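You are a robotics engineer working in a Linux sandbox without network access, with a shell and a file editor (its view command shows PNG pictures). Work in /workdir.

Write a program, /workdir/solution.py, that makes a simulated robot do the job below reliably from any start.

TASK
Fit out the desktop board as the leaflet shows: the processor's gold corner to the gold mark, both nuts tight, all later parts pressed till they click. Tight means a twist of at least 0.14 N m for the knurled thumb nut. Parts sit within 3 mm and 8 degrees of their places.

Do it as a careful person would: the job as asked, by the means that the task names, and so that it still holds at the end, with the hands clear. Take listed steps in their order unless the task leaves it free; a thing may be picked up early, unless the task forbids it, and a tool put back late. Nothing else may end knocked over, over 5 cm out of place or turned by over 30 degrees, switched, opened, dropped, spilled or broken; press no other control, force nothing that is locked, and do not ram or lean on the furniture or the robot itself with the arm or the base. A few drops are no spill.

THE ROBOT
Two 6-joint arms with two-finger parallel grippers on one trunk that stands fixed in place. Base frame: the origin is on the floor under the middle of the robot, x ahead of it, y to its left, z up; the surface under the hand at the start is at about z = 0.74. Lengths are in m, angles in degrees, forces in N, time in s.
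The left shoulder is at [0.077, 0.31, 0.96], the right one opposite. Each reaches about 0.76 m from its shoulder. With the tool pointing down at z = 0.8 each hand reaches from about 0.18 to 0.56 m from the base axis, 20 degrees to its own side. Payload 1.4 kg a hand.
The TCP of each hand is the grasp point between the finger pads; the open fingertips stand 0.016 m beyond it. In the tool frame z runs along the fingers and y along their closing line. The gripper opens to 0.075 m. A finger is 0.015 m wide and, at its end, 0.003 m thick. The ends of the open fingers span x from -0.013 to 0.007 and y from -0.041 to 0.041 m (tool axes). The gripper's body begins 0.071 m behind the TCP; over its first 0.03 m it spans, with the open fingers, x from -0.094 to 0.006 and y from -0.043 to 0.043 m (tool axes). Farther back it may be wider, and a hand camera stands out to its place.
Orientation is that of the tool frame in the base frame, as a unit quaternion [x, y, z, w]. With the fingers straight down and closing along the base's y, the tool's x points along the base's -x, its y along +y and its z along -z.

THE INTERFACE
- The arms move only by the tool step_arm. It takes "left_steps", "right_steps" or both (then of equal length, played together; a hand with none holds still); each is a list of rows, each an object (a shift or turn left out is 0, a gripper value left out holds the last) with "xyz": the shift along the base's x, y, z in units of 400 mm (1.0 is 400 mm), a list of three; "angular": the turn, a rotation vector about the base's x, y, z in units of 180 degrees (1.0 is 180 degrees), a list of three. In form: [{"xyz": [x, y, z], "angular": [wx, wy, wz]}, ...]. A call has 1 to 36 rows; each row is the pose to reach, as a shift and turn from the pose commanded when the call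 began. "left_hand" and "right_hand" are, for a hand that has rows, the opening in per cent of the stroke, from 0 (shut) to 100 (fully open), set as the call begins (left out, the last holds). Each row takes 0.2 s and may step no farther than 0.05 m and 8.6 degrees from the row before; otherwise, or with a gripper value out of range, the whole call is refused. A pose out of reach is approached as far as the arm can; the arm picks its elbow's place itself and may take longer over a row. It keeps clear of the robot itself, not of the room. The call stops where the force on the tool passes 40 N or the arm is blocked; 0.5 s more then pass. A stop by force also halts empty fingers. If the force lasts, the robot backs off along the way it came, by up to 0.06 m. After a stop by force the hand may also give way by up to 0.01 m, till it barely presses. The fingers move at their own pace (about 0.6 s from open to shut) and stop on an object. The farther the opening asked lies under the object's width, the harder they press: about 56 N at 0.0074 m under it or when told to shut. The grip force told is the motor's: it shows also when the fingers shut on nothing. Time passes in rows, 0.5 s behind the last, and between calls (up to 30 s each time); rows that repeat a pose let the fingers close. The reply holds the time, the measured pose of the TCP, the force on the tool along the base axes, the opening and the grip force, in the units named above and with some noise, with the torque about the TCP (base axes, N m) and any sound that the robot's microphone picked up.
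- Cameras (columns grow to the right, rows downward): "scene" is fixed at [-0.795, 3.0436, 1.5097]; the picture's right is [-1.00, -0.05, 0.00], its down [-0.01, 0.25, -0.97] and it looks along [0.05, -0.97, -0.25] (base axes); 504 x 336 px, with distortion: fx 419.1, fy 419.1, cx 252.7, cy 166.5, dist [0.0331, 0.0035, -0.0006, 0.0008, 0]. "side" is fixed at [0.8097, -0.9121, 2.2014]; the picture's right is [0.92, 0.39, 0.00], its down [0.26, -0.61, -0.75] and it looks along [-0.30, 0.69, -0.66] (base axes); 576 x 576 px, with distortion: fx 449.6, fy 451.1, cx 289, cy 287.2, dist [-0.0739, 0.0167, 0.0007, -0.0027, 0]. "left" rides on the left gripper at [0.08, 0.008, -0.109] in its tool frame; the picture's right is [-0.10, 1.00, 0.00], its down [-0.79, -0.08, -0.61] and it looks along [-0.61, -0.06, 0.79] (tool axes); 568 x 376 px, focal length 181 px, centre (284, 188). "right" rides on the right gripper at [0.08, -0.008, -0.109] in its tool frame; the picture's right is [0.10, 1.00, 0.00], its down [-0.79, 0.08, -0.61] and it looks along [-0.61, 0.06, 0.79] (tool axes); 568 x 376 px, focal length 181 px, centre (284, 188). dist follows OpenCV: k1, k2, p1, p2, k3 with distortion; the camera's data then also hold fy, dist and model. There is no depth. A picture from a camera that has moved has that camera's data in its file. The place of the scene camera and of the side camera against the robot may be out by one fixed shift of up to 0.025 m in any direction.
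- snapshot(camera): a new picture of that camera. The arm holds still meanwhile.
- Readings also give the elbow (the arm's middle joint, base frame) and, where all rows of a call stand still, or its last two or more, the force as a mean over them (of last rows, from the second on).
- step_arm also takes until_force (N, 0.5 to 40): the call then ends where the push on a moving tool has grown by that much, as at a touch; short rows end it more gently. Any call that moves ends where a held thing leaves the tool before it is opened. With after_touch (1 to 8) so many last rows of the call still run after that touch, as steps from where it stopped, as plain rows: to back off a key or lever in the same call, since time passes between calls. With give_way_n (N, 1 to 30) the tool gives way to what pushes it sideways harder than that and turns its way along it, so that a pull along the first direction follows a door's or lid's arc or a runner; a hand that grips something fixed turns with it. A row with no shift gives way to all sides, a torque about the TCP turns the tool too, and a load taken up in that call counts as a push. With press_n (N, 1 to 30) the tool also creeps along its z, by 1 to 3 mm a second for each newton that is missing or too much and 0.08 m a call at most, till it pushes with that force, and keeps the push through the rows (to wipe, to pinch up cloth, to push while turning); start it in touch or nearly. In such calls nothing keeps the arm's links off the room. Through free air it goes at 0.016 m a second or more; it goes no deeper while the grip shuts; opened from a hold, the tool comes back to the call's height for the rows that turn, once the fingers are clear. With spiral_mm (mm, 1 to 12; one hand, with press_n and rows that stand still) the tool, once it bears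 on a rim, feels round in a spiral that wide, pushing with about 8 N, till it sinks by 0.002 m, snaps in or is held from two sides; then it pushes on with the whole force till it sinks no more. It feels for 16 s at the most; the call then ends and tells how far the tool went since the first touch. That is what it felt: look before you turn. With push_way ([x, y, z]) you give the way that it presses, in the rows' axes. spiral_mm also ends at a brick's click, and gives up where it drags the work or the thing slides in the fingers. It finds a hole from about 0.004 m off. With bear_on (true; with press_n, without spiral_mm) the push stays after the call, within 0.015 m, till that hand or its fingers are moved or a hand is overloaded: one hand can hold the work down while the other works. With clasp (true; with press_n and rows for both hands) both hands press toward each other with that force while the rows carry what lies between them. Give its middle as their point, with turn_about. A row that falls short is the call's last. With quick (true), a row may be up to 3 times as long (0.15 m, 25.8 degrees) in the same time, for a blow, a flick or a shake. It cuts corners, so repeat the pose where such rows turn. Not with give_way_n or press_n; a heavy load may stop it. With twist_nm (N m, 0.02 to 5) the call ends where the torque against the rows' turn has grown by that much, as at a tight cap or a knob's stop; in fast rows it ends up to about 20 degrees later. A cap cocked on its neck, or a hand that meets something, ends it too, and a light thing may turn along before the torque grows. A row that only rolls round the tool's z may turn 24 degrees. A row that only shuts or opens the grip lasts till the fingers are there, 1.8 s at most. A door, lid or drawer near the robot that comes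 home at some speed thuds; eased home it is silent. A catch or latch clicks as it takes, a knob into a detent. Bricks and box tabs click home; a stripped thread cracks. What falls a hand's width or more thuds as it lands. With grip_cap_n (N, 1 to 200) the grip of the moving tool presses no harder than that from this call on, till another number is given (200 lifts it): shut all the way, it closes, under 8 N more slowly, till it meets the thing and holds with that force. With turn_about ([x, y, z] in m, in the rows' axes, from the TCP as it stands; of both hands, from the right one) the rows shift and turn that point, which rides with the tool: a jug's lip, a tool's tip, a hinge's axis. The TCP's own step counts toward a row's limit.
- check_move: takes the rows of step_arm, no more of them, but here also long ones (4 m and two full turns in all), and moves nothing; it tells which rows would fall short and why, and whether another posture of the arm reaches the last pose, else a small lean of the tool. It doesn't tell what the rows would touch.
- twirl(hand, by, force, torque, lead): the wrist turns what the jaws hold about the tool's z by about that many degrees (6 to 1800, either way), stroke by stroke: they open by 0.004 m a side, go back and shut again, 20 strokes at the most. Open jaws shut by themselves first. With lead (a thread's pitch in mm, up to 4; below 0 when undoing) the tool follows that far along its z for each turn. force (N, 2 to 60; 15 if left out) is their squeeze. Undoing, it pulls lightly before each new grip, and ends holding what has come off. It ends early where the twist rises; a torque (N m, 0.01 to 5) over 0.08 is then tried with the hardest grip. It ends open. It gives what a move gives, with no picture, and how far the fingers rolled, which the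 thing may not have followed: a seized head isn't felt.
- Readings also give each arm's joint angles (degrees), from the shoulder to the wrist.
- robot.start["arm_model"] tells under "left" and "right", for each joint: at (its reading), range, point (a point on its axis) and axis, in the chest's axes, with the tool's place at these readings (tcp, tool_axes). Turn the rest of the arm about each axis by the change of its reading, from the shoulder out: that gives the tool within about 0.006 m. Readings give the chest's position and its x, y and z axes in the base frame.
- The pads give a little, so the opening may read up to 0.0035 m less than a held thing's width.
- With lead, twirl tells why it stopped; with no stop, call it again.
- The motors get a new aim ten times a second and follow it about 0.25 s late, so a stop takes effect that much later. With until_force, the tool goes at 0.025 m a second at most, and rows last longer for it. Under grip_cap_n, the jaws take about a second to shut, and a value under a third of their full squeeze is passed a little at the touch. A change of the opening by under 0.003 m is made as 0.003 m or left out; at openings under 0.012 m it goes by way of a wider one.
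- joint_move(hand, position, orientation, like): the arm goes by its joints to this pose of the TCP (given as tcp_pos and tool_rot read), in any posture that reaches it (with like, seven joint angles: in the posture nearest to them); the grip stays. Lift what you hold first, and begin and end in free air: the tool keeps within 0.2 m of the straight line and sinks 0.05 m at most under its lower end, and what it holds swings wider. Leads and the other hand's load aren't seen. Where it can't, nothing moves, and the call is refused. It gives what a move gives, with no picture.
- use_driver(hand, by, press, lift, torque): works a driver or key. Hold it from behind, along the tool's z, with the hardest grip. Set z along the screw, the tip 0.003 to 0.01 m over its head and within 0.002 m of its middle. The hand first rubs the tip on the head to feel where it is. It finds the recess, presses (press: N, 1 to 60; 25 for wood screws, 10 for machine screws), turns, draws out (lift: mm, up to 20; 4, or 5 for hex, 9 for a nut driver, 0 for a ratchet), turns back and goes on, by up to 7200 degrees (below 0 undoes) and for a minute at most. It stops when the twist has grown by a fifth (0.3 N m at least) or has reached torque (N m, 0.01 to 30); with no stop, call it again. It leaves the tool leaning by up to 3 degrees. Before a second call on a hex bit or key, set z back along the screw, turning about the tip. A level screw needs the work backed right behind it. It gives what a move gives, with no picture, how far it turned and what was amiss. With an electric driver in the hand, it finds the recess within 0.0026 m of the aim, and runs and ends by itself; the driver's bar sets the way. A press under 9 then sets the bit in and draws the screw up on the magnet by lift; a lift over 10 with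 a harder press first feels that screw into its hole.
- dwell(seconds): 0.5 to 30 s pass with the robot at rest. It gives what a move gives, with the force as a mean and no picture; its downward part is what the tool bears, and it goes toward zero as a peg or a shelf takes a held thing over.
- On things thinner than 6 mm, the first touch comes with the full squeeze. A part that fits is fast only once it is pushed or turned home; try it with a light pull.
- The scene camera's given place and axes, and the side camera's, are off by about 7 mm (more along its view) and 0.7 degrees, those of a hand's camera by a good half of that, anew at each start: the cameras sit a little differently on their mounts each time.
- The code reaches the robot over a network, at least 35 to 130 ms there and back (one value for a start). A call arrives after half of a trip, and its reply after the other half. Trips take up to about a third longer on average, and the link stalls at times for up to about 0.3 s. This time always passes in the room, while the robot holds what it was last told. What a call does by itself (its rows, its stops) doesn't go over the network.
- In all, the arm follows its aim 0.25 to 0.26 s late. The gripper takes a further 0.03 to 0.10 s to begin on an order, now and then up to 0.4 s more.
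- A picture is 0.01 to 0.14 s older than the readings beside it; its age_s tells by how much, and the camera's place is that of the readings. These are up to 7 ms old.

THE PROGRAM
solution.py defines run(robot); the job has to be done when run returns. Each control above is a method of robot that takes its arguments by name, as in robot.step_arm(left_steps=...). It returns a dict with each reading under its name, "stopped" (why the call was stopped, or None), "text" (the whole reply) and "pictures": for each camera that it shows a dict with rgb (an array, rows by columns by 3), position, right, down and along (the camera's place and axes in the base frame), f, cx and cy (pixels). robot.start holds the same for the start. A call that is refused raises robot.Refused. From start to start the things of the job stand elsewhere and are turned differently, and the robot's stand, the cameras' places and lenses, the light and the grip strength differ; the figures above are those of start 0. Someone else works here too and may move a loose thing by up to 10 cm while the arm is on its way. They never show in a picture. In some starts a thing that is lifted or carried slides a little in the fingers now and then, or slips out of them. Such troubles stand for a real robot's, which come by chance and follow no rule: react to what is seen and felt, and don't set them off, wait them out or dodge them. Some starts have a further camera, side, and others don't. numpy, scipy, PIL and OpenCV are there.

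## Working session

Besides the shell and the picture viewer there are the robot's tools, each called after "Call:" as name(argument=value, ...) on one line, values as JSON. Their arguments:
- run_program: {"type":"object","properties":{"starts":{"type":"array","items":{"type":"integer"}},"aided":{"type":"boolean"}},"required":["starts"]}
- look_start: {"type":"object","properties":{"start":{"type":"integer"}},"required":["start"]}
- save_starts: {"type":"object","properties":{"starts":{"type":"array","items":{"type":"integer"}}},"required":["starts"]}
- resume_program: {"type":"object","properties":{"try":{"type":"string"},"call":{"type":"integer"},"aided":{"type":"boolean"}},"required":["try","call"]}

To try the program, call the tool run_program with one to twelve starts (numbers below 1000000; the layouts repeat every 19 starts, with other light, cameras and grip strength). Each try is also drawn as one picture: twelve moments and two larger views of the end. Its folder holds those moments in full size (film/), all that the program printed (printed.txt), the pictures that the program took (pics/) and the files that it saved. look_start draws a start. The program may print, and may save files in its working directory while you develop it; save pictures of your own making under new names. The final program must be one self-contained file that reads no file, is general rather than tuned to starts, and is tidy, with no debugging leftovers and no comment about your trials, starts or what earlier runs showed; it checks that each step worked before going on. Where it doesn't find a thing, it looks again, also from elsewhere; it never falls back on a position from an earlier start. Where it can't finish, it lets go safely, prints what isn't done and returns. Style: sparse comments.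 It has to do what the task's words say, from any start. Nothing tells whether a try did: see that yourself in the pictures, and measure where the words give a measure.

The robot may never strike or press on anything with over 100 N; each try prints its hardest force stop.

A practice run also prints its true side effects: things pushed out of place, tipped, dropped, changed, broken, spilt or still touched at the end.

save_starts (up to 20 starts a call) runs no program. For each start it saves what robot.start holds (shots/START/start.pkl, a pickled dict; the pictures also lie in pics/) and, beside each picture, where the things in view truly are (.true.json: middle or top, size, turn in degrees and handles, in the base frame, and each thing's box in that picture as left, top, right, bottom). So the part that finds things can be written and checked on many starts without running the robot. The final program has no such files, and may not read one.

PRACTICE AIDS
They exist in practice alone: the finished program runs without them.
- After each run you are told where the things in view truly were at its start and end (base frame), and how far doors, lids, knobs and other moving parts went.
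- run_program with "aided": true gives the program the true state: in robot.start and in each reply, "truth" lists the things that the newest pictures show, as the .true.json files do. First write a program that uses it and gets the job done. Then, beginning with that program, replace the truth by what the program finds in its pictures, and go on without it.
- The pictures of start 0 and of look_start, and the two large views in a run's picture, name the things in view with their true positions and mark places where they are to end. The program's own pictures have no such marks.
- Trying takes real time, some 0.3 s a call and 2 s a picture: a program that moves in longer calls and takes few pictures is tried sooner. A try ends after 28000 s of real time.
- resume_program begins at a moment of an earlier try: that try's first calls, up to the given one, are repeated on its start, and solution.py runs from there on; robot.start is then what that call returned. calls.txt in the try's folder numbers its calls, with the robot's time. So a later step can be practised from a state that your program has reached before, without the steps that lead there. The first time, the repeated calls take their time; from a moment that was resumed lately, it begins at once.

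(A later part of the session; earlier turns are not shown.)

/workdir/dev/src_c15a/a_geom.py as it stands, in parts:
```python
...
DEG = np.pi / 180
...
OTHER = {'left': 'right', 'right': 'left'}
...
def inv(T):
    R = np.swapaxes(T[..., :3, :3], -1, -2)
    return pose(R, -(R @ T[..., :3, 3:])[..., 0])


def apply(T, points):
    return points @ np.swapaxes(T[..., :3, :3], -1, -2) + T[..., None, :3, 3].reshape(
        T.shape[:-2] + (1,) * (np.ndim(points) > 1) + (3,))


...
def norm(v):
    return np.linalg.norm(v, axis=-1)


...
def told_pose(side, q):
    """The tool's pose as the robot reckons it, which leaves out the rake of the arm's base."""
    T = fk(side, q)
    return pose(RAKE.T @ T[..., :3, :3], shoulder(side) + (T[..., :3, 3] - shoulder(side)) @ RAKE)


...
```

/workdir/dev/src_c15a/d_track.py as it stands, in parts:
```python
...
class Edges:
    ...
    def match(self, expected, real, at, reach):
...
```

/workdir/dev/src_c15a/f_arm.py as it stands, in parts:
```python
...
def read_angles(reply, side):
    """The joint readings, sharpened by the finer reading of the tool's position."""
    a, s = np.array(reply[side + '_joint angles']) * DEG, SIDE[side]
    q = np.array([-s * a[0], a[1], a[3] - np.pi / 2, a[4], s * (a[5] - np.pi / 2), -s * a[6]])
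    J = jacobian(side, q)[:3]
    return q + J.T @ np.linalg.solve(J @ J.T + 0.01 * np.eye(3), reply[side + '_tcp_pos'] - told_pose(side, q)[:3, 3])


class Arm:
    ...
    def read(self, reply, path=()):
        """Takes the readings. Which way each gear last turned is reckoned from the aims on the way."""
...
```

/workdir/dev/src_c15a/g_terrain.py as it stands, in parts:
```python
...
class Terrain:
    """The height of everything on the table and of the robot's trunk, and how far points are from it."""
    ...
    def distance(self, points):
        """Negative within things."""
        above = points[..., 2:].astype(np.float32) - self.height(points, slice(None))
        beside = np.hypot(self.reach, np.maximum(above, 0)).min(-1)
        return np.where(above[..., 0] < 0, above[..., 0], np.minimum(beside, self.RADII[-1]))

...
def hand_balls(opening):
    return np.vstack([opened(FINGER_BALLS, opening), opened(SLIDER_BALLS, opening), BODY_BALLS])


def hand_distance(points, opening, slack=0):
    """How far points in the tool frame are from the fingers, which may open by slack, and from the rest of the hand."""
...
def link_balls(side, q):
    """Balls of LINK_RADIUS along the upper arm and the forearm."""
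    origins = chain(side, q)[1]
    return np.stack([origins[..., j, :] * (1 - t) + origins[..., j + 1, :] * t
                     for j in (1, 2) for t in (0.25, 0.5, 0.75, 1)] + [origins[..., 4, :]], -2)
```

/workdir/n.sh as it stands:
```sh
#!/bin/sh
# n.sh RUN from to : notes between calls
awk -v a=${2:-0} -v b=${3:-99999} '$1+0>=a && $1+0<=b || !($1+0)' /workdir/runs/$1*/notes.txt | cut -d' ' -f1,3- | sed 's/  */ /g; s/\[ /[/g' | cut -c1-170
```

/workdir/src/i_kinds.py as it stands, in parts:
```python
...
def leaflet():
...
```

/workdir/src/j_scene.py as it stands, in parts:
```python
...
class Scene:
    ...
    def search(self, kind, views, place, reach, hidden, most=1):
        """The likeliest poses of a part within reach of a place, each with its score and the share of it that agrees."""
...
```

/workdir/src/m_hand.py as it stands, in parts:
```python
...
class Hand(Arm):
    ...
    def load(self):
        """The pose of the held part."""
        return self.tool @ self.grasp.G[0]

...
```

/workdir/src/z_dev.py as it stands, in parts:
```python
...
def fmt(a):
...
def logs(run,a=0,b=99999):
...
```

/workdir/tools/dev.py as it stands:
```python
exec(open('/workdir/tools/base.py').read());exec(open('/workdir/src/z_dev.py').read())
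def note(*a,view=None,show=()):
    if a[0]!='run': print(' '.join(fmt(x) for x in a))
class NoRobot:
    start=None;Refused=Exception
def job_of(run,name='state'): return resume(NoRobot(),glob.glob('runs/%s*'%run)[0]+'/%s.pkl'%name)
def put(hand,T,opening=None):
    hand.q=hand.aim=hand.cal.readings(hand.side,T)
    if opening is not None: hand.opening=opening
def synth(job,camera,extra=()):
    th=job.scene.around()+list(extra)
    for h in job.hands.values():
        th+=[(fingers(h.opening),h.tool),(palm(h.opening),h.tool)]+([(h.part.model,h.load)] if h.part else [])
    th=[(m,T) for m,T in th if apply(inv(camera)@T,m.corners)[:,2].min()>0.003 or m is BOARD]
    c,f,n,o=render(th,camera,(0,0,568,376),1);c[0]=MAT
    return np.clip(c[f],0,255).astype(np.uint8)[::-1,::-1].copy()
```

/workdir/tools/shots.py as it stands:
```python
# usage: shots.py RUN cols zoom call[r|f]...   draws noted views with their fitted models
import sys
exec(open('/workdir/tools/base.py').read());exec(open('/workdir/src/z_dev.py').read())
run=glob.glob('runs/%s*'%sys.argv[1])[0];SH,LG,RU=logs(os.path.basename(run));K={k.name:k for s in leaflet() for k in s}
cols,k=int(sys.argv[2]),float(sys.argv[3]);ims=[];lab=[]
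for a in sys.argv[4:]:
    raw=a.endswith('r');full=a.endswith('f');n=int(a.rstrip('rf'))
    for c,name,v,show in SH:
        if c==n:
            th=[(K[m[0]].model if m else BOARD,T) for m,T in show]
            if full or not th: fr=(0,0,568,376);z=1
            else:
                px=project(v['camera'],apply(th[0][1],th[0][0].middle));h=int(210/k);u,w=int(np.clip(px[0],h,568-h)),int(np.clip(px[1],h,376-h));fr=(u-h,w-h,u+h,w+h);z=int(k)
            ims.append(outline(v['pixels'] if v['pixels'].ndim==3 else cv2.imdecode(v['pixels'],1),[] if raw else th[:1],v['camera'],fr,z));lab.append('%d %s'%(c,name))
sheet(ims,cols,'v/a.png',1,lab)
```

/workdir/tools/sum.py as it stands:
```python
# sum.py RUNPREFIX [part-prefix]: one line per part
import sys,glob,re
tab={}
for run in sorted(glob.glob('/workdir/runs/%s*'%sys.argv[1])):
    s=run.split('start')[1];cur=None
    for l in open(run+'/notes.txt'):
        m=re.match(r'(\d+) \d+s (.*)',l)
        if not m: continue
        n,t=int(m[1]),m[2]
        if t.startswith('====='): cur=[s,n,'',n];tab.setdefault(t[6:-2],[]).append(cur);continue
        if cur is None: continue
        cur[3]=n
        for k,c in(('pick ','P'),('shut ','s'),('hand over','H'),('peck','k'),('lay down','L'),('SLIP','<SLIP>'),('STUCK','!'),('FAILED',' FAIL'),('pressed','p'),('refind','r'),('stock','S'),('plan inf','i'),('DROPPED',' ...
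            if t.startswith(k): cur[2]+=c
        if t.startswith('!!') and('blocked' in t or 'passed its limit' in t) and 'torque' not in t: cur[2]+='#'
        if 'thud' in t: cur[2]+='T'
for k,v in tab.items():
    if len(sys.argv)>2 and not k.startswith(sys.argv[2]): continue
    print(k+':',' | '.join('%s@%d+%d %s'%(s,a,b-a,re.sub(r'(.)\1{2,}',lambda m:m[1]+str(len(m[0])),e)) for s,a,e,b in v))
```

View /workdir/v/a.png

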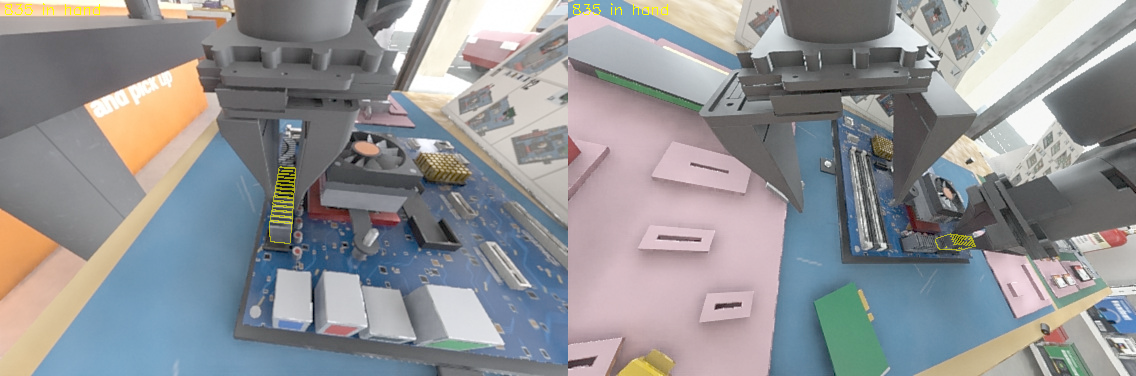

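```bash
cd /workdir && grep -h "would meet" runs/039*/notes.txt | cut -d' ' -f3- | cut -c1-200 | sort | uniq -c | sort -rn | head -4; cat > t95.py <<'E'
exec(open('/workdir/tools/dev.py').read())
T0=Terrain([],0)
for run in sorted(glob.glob('runs/039*')+glob.glob('runs/037*')):
    if 'would meet' not in open(run+'/notes.txt').read(): continue
    LG=logs(run[5:])[1];last=-99
    for n,name,kw,r in LG:
        if 'would meet' in r['text'] and n>last+30:
            last=n
            side='left' if re.search('left[^\n]*would meet',r['text']) else 'right'
            q=read_angles(r,side);T=told_pose(side,q);o=r[side+'_grip_width'];B=hand_balls(o);P=apply(T,B[:,:3])
            if 'body' in r['text']:
                d=T0.distance(P)-B[:,3];k=d.argmin();lk=link_balls(side,q)
                print(run[5:8],run[-2:],n,side,'body',(q/DEG).round(),'d %.0f'%(d[k]*1e3),(B[k]*1e3).round(),(P[k]*1e3).round(),'min x',(P[(P[:,0]-B[:,3]).argmin()]*1e3).round())
            else:
                q2=read_angles(r,OTHER[side]);T2=told_pose(OTHER[side],q2);l1,l2=link_balls(side,q),link_balls(OTHER[side],q2)
                print(run[5:8],run[-2:],n,side,'arm',(q/DEG).round(),(q2/DEG).round(),'hh %.0f'%(1e3*(np.minimum(*hand_distance(apply(inv(T2),P),r[OTHER[side]+'_grip_width']))-B[:,3]).min()),'hl %.0f %.0f ll %.0f'%(1e3*(np.minimum(*hand_distance(apply(inv(T2),l1),.075)).min()-.05),1e3*(np.minimum(*hand_distance(apply(inv(T),l2),.075)).min()-.05),1e3*(norm(l1[:,None]-l2).min()-.1)))
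E
python3 t95.py | sed 's/  */ /g; s/\[ /[/g; s/\. / /g; s/\.\]/]/g'
```

```text
      1 !! right hand out of reach, approached as far as the arm can: row 8 (row 8: the arm would meet the other arm; short by 0.003 m and 0.0 degrees) | the right upper arm leant on something, up to 6 N
      1 !! right hand out of reach, approached as far as the arm can: row 32 (row 32: the arm would meet the robot's body; short by 0.021 m and 3.0 degrees)
      1 !! right hand out of reach, approached as far as the arm can: row 32 (row 32: the arm would meet the robot's body; short by 0.019 m and 2.0 degrees)
      1 !! right hand out of reach, approached as far as the arm can: row 31 (row 31: the arm would meet the robot's body; short by 0.018 m and 6.0 degrees)
039 57 838 left arm [-41 61 -39 57 -10 47] [59 18 34 1 -9 -19] hh 57 hl 5 68 ll 45
039 59 717 right arm [55 27 16 15 -33 -28] [-28 64 -45 58 -23 60] hh 45 hl 71 1 ll 48
039 59 1372 right body [52 6 47 29 -5 -103] d 1 [-94 44 -101 0] [164 -116 912] min x [164 -116 912]
039 60 449 left body [-73 66 -47 44 -2 42] d 13 [-56 -21 -200 16] [193 -209 1011] min x [158 -268 897]
039 64 1115 left body [-73 62 -40 39 -1 45] d 13 [-56 -21 -165 16] [195 -216 979] min x [160 -258 894]
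039 66 1072 right arm [21 63 -36 64 -4 112] [-50 35 0 36 4 45] hh 57 hl 7 82 ll 59
039 66 1356 right body [55 25 26 39 7 -94] d 15 [-94 43 -71 0] [177 -31 883] min x [177 -31 883]
039 70 794 left arm [-40 62 -35 50 -18 46] [60 17 38 -3 -10 -21] hh 66 hl 7 75 ll 58
039 70 941 left body [-51 14 45 12 -16 95] d 10 [-94 -43 -71 0] [175 47 880] min x [175 60 907]
039 71 102 right arm [38 64 -35 65 -10 -52] [-59 18 30 21 7 74] hh 43 hl 15 104 ll 54
039 71 294 right body [72 62 -44 46 14 -30] d -169 [-9 62 -54 0] [162 219 881] min x [145 273 921]
039 71 1485 right arm [17 65 -51 67 11 -73] [-65 55 -6 -14 36 80] hh 47 hl 9 151 ll 56
039 73 982 left body [-7 83 -55 58 -45 -98] d 26 [87 0 -118 19] [586 106 918] min x [540 201 758]
```

```bash
cd /workdir && python3 tools/sum.py 039 clock; for s in 57 58 66; do a=$(grep "===== clock" runs/039_start$s/notes.txt | cut -d' ' -f1); ./n.sh 039_start$s $a $((a+22)) | grep -E "examine|pick|again|shut" | cut -c1-130 | head -5; done
```

```text
clock cell: 57@863+76 !P5!r4i! FAIL | 58@1186+163 P3sPsPs!r4PPsPrPP!rPr3i! FAIL | 59@698+74 Ps!6k | 60@1005+84 P5!rriPi!i! FAIL | 64@1036+88 P5!r7!! FAIL | 66@782+210 P3sHsH!LPsk#n#3p#3pPsk#n FAIL | 69@915+217 Psk9 FAILLT | 70@864+150 P3sT<SLIP>r5!TrPsP4s! FAIL | 71@823+41 PPsk | 73@841+210 Psk#n#3p#3pPskn#3p#3pP FAIL
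871 examine clock cell ((0.88 0.79 1)) at[586 234 745] z[0.02 0.01 1. ] y[-0.01 1. -0.01]
871 pick clock cell left at[586 236 770] z[-0.01 -0.58 -0.81] y[1. 0.01 -0.02] 3.2mm 19.2mm 13.2mm
874 again 0.66/0.62/0.9! [4.4 -3.7 -0.2 -0.5 1. 5.5]
877 again 0.57/0.64/1.0! [3.2 -5.7 0.4 0.1 0. -6. ]
880 again 0.47/0.57/1.0! [11.1 -3.8 -0. -0.2 0.9 5.5]
1189 examine clock cell ((0.83 0.53 1)) at[572 122 745] z[0.02 -0. 1. ] y[0.07 1. 0. ]
1189 pick clock cell left at[573 132 773] z[-0.07 -0.76 -0.64] y[1. -0.07 -0.02] 3.2mm 19.2mm 9.0mm
1192 again 0.48/0.84/1.0! [2.5 -1.5 0.3 -0.6 -1.2 -10.8]
1195 again 0.41/0.62/0.7! [0.2 -6.7 0.5 0.4 0.4 -9.3]
1198 examine clock cell ((0.66 0.80 1)) at[572 123 746] z[0.03 0.02 1. ] y[0.11 0.99 -0.02]
785 examine clock cell ((0.85 0.65 1)) at[561 127 745] z[0.02 -0. 1. ] y[-0.02 1. 0. ]
785 pick clock cell left at[561 134 770] z[-0. -0.57 -0.82] y[1. 0.02 -0.02] 3.2mm 19.2mm 13.3mm
788 again 0.46/0.50/1.0 [1.2 -0.8 0.3 -0. 0.1 0.3]
791 examine clock cell ((0.62 0.52 1)) at[561 126 745] z[0.02 -0. 1. ] y[-0.12 0.99 0. ]
791 pick clock cell left at[561 131 772] z[0.04 -0.5 -0.87] y[-0.99 -0.12 0.02] 3.2mm 19.2mm 12.7mm
```

```bash
cd /workdir && python3 tools/shots.py 039_start57 4 6 871r 874 874r && cp v/a.png v/b.png; python3 tools/shots.py 039_start58 4 6 1189r 1192 1192r; python3 -c "
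import cv2,numpy as np
a,b=cv2.imread('v/b.png'),cv2.imread('v/a.png');w=max(a.shape[1],b.shape[1]);p=lambda x:np.pad(x,((0,0),(0,w-x.shape[1]),(0,0)));cv2.imwrite('v/a.png',cv2.resize(np.vstack([p(a),p(b)])[:,:1260],None,fx=.75,fy=.75,interpolation=3))"
```

```text
(no output)
```

View /workdir/v/a.png

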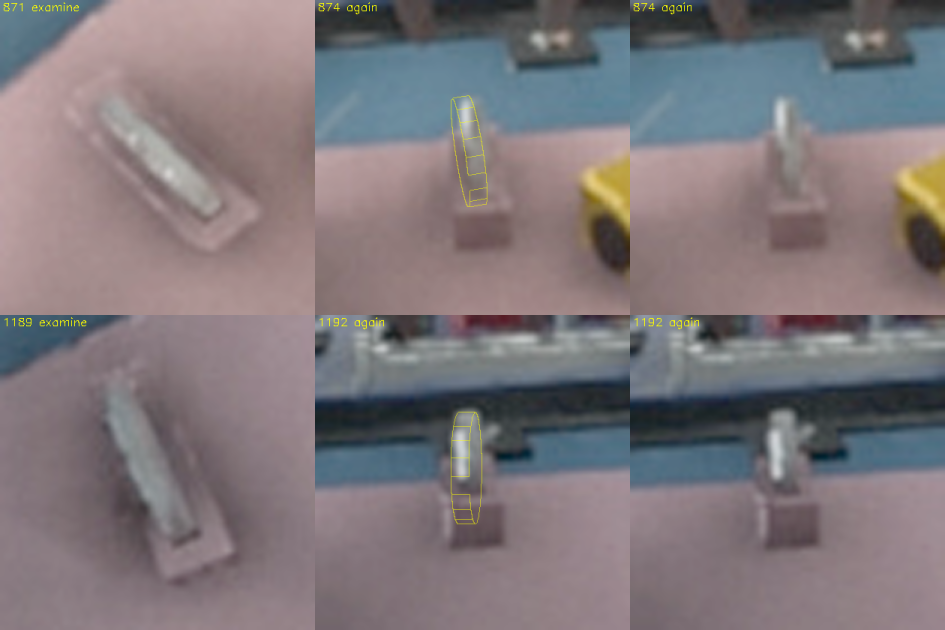

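```bash
cd /workdir && ./n.sh 039_start73 841 900 | grep -vE "board|line up" | cut -c1-150 | uniq | head -24; python3 tools/shots.py 039_start73 4 6 $(grep -E "peck|no click" runs/039_start73/notes.txt | awk '$1>841 && $1<900 {print $1"r"}' | head -2)
```

```text
841 pressed right at[450 -23 795] z[0.07 0.05 -1. ] y[-0.58 0.82 0. ] True
841 saved after_long_heat_sink1 cpu 230 rss 861
841 ===== clock cell 0
844 examine clock cell ((0.75 0.70 1)) at[582 225 745] z[0. 0.01 1. ] y[-0.07 1. -0.01]
844 plan 3.56 False
844 pick clock cell left at[582 234 769] z[0.04 -0.65 -0.76] y[1. 0.07 -0.01] 3.2mm 19.2mm 13.5mm
847 again 0.65/0.73/0.8! [-0.1 2.1 -0.4 0.3 0.3 2.7]
848 arrive [0.2 -5.6 0.6]mm
850 again 0.54/0.79/0.9 [1. -0.2 0.1 0. -0.1 -0.3]
851 arrive [-0.7 2.9 -0.3]mm
852 shut 2.0mm [3.2]mm 60
854 in hand 0.73/0.86/0.9 [0.7 0.1 0.1 0.1 0.1 -0. ]
854 next [1.14] 1.14 False
855 watch at[472 -28 837] z[0.54 -0.07 -0.84] y[0.76 0.46 0.46]
858 in hand 0.74/0.87/0.9 [1.4 0.3 -0.4 -0.1 0.3 0.5]
861 in hand 0.61/0.79/0.9 [1.2 0.2 -0.6 -0. 0.2 0.3]
864 in hand 0.54/0.78/0.9 [1.2 0.2 -1. -0. -0.1 0.2]
867 in hand 0.58/0.85/0.9 [1.2 0.2 -0.9 0.1 0.1 0.4]
870 in hand 0.70/0.71/0.9 [0.7 0. -0.8 0.3 0.4 0.1]
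873 in hand 0.66/0.72/0.9 [0.9 0.1 -0.5 0.1 0.3 0.2]
876 in hand 0.66/0.80/0.9 [1.3 0.2 -0.9 -0.1 -0. 0.2]
881 in hand 0.72/0.80/0.5 [0.9 0.1 -0.1 0. -0.1 0.2]
881 peck [0. 0. 0.]mm -1.3mm [-0.1 0.2 -0.9 0.7 -0.2 0.2] [-2.8 0.8 10.8]
882 push 16 [-1.7 1. 18.6] 0
```

View /workdir/v/a.png

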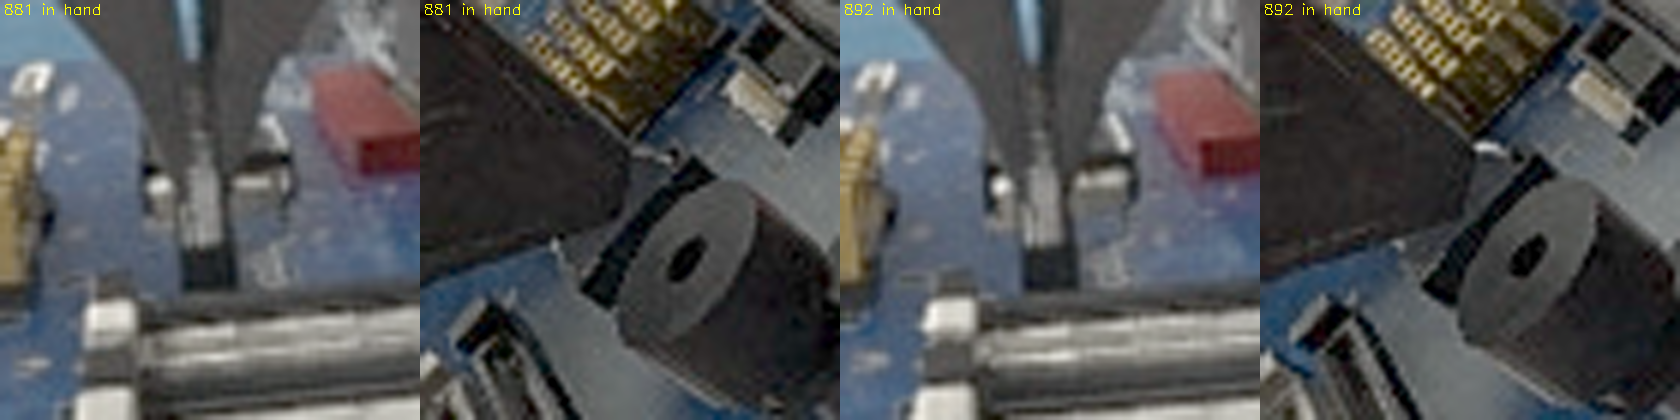

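```bash
cd /workdir && ls runs/039_start73 | grep -v -E "pkl$" ; cat > t96.py <<'E'
exec(open('/workdir/tools/dev.py').read())
for s in (59,66,69,71,73):
    run='039_start%d'%s
    L=[re.match(r'(\d+) \d+s (.*)',l) for l in open('runs/'+run+'/notes.txt')];L=[(int(m[1]),m[2]) for m in L if m]
    a=[c for c,t in L if t.startswith('===== clock')][0];b=min([c for c,t in L if t.startswith('===== stick')]+[a+300])
    SH=logs(run,a,b)[0]
    for c,t in L:
        if a<=c<=b and t.startswith(('pick','peck','examine')) or a<=c<=b and re.search('snap|pop',t):
            sh=[x for x in SH if x[0]==c and x[3]]
            if t.startswith('peck') and s==69 and c>1000: continue
            if t.startswith('examine') and not sh: continue
            print(s,c,t[:5] if not t.startswith('!!') else t[:60],(fmt(sh[0][3][0][1])+' x%s'%sh[0][3][0][1][:3,0].round(1)) if sh and not t.startswith('pick') else t[16:70] if t.startswith('pick') else '')
E
python3 t96.py | sed 's/  */ /g; s/\[ /[/g; s/\. / /g; s/\.\]/]/g' | cut -c1-110 | head -50
```

```text
calls.txt
film
film.png
notes.txt
pics
printed.txt
solution.py
59 702 exami at[554 185 745] z[-0.05 -0.01 1 ] y[-0.02 1 0 ] x[1 0 0]
59 702 pick left at[553 191 772] z[0.05 -0.42 -0.91] y[1 0.02 
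59 768 peck at[530 29 754] z[-0 -0 1] y[0 1 0] x[1 -0 0]
59 769 !! heard: snap 
66 785 exami at[561 127 745] z[0.02 -0 1 ] y[-0.02 1 0 ] x[1 0 -0]
66 785 pick left at[561 134 770] z[-0 -0.57 -0.82] y[1 0.0
66 791 exami at[561 126 745] z[0.02 -0 1 ] y[-0.12 0.99 0 ] x[1 0.1 -0 ]
66 791 pick left at[561 131 772] z[0.04 -0.5 -0.87] y[-0.99 -0.1
66 799 exami at[561 125 745] z[-0 0.01 1 ] y[-0 1 -0.01] x[1 0 0]
66 799 pick left at[561 133 771] z[0 -0.58 -0.81] y[1 0 0] 
66 834 exami at[489 -280 740] z[0.01 0 1 ] y[-0.1 1 -0 ] x[1 0.1 -0 ]
66 834 pick right at[490 -286 767] z[-0.05 0.42 -0.91] y[-1 
66 875 peck at[528 -26 751] z[0.01 0.01 1 ] y[0 1 -0.01] x[1 -0 -0]
66 941 exami at[529 -26 755] z[0.02 -0.01 1 ] y[-0.01 1 0.02] x[1 0 -0]
66 941 pick right at[530 -32 782] z[-0.02 0.44 -0.9 ] y[-1 -0.
66 972 peck at[528 -26 752] z[0.01 0 1 ] y[-0 1 -0] x[1 0 -0]
69 917 exami at[543 179 745] z[-0.01 -0.01 1 ] y[-0.06 1 0.01] x[1 0.1 0 ]
69 917 pick left at[543 180 770] z[0.02 -0.16 -0.99] y[-1 -0.0
69 948 peck at[529 43 772] z[-0.01 -0.13 0.99] y[0.01 0.99 0.13] x[1 -0 0]
69 967 peck at[533 43 771] z[-0.01 -0.04 1 ] y[0 1 0.04] x[1 -0 0]
69 986 peck at[534 42 771] z[-0.01 -0.05 1 ] y[0.01 1 0.05] x[1 -0 0]
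71 826 exami at[564 140 745] z[0.02 0.01 1 ] y[-0 1 -0.01] x[1 0 -0]
71 826 pick left at[565 148 770] z[-0.02 -0.58 -0.82] y[1 0 
71 832 exami at[565 141 745] z[0.02 0.01 1 ] y[-0 1 -0.01] x[1 0 -0]
71 832 pick left at[566 148 773] z[-0.02 -0.18 -0.98] y[-1 -0 
71 860 peck at[529 -22 754] z[0 -0.02 1 ] y[-0 1 0.02] x[1 0 -0]
71 861 !! heard: snap 
73 844 exami at[582 225 745] z[0 0.01 1 ] y[-0.07 1 -0.01] x[1 0.1 -0 ]
73 844 pick left at[582 234 769] z[0.04 -0.65 -0.76] y[1 0.0
73 881 peck at[579 78 751] z[0 -0.02 1 ] y[-0.01 1 0.02] x[1 0 -0]
73 949 exami at[578 75 755] z[0.03 0.01 1 ] y[-0.01 1 -0.01] x[1 0 -0]
73 949 pick left at[579 83 781] z[-0.02 -0.65 -0.76] y[-1 -0.0
73 974 peck at[580 80 750] z[-0 -0.05 1 ] y[-0.01 1 0.05] x[1 0 0]
73 1045 exami at[579 75 756] z[-0 0.02 1 ] y[-0 1 -0.02] x[1 0 0]
73 1045 pick left at[579 83 782] z[0 -0.65 -0.76] y[-1 -0 -0
```

```bash
cd /workdir && python3 -c "
import cv2;a=cv2.imread('v/leaflet.png');print(a.shape)"
```

```text
(1300, 1800, 3)
```

```bash
cd /workdir && cp -r src dev/src_c16a && cat tools/ed.py && grep -n "def predict" -A22 src/e_calib.py && grep -n "def reach" -A14 src/e_calib.py && python3 -c "
import json;d=json.load(open('shots/0/pics/000_left.true.json'));print(type(d), (d if isinstance(d,list) else list(d.items()))[:3])" | cut -c1-900
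```

```text
def sub(f,a,b,n=1):
    s=open('/workdir/src/'+f).read();assert a in s,(f,a);open('/workdir/src/'+f,'w').write(s.replace(a,b) if n==0 else s.replace(a,b,n))
def between(f,a,b,new):
    s=open('/workdir/src/'+f).read();i=s.index(a);j=s.index(b,i+1) if b else len(s);open('/workdir/src/'+f,'w').write(s[:i]+new+s[j:])
95:    def predict(self, view):
96-        """Places the view's camera, and tells how uncertain the board's pose is in it."""
97-        terms = self.terms(view.side, view.q, view.lag)
98-        cameras, J, jitter = self.camera_model(view.side, view.q[None], terms[None])
99-        view.camera, view.tool = cameras[0], cameras[0] @ inv(self.mount(view.side))
100-        return J[0] @ self.covariance @ J[0].T + jitter[0] + spread(0.2, 0.02)
101-
102-    def add_board(self, view, fit):
103-        noise = np.linalg.inv(fit.information + np.linalg.inv(spread(30, 20))) + spread(0.15, 0.03)
104-        self.sightings[view.side].append((view.q, self.terms(view.side, view.q, view.lag), inv(view.camera) @ fit.T, noise))
105-
106-    def add_fingers(self, side, seen, information):
107-        self.fingers[side].append((seen, information))
108-
109-    def solve(self, rounds=2):
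110-        for _ in range(rounds):
111-            H, g = self.precision.copy(), self.precision @ (self.x - self.prior)
112-            for side in SIDE:
113-                if self.sightings[side]:
114-                    q, terms, seen, noise = [np.array(a) for a in zip(*self.sightings[side])]
115-                    cameras, J, jitter = self.camera_model(side, q, terms)
116-                    boards, board = cameras @ seen, self.board
117-                    r = np.c_[boards[:, :3, 3] - board[:3, 3], rotvec(boards[:, :3, :3] @ board[:3, :3].T)]
70:    def reach(self, side, T):
71-        """Roughly the readings at which the tool has these poses, and the room to their limits."""
72-        error = self.error(side, DEG * np.array([0, 45, -20, 40, 0, 0]))
73-        q, room = ik(side, shifted(T, -self.base(side)), error)
74-        return q - error, room
75-
76-    def readings(self, side, T, lag=np.zeros(6)):
77-        true = q = ik(side, shifted(T, -self.base(side)))[0]
78-        for _ in range(3):
79-            q = true - self.error(side, q, lag)
80-        return q
81-
82-    def camera_model(self, side, q, terms):
83-        """Cameras, and how the board's apparent pose depends on the unknowns and on the joints."""
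84-        joints, base, mount = self.columns(side)
<class 'dict'> [('time_s', 0.0), ('things', [{'name': 'desktop processor', 'centre': [0.407, -0.19, 0.756], 'size': [0.04, 0.04, 0.007], 'yaw': -89.0, 'tilt': 0, 'foot_top_z': [0.753, 0.76], 'box': [27, 193, 55, 208]}, {'name': 'socket frame', 'centre': [0.417, -0.317, 0.757], 'size': [0.058, 0.074, 0.008], 'yaw': -89.0, 'tilt': 0, 'foot_top_z': [0.753, 0.761], 'box': [0, 197, 22, 220]}, {'name': 'finned cooler', 'centre': [0.392, -0.056, 0.757], 'size': [0.132, 0.062, 0.034], 'yaw': -97.0, 'tilt': 0, 'foot_top_z': [0.74, 0.774], 'box': [58, 180, 117, 207]}, {'name': 'knurled thumb nut', 'centre': [0.735, -0.017, 0.752], 'size': [0.02, 0.02, 0.024], 'yaw': -45.0, 'tilt': 0, 'foot_top_z': [0.74, 0.764], 'box': [159, 269, 168, 278]}, {'name': 'knurled thumb nut', 'centre': [0.62, -0.183, 0.752], 'size': [0.02, 0.02, 0.024], 'yaw': -167.0, 'tilt': 0, 'foot_top_z': [0.74, 0.764], 'box': [91,
```

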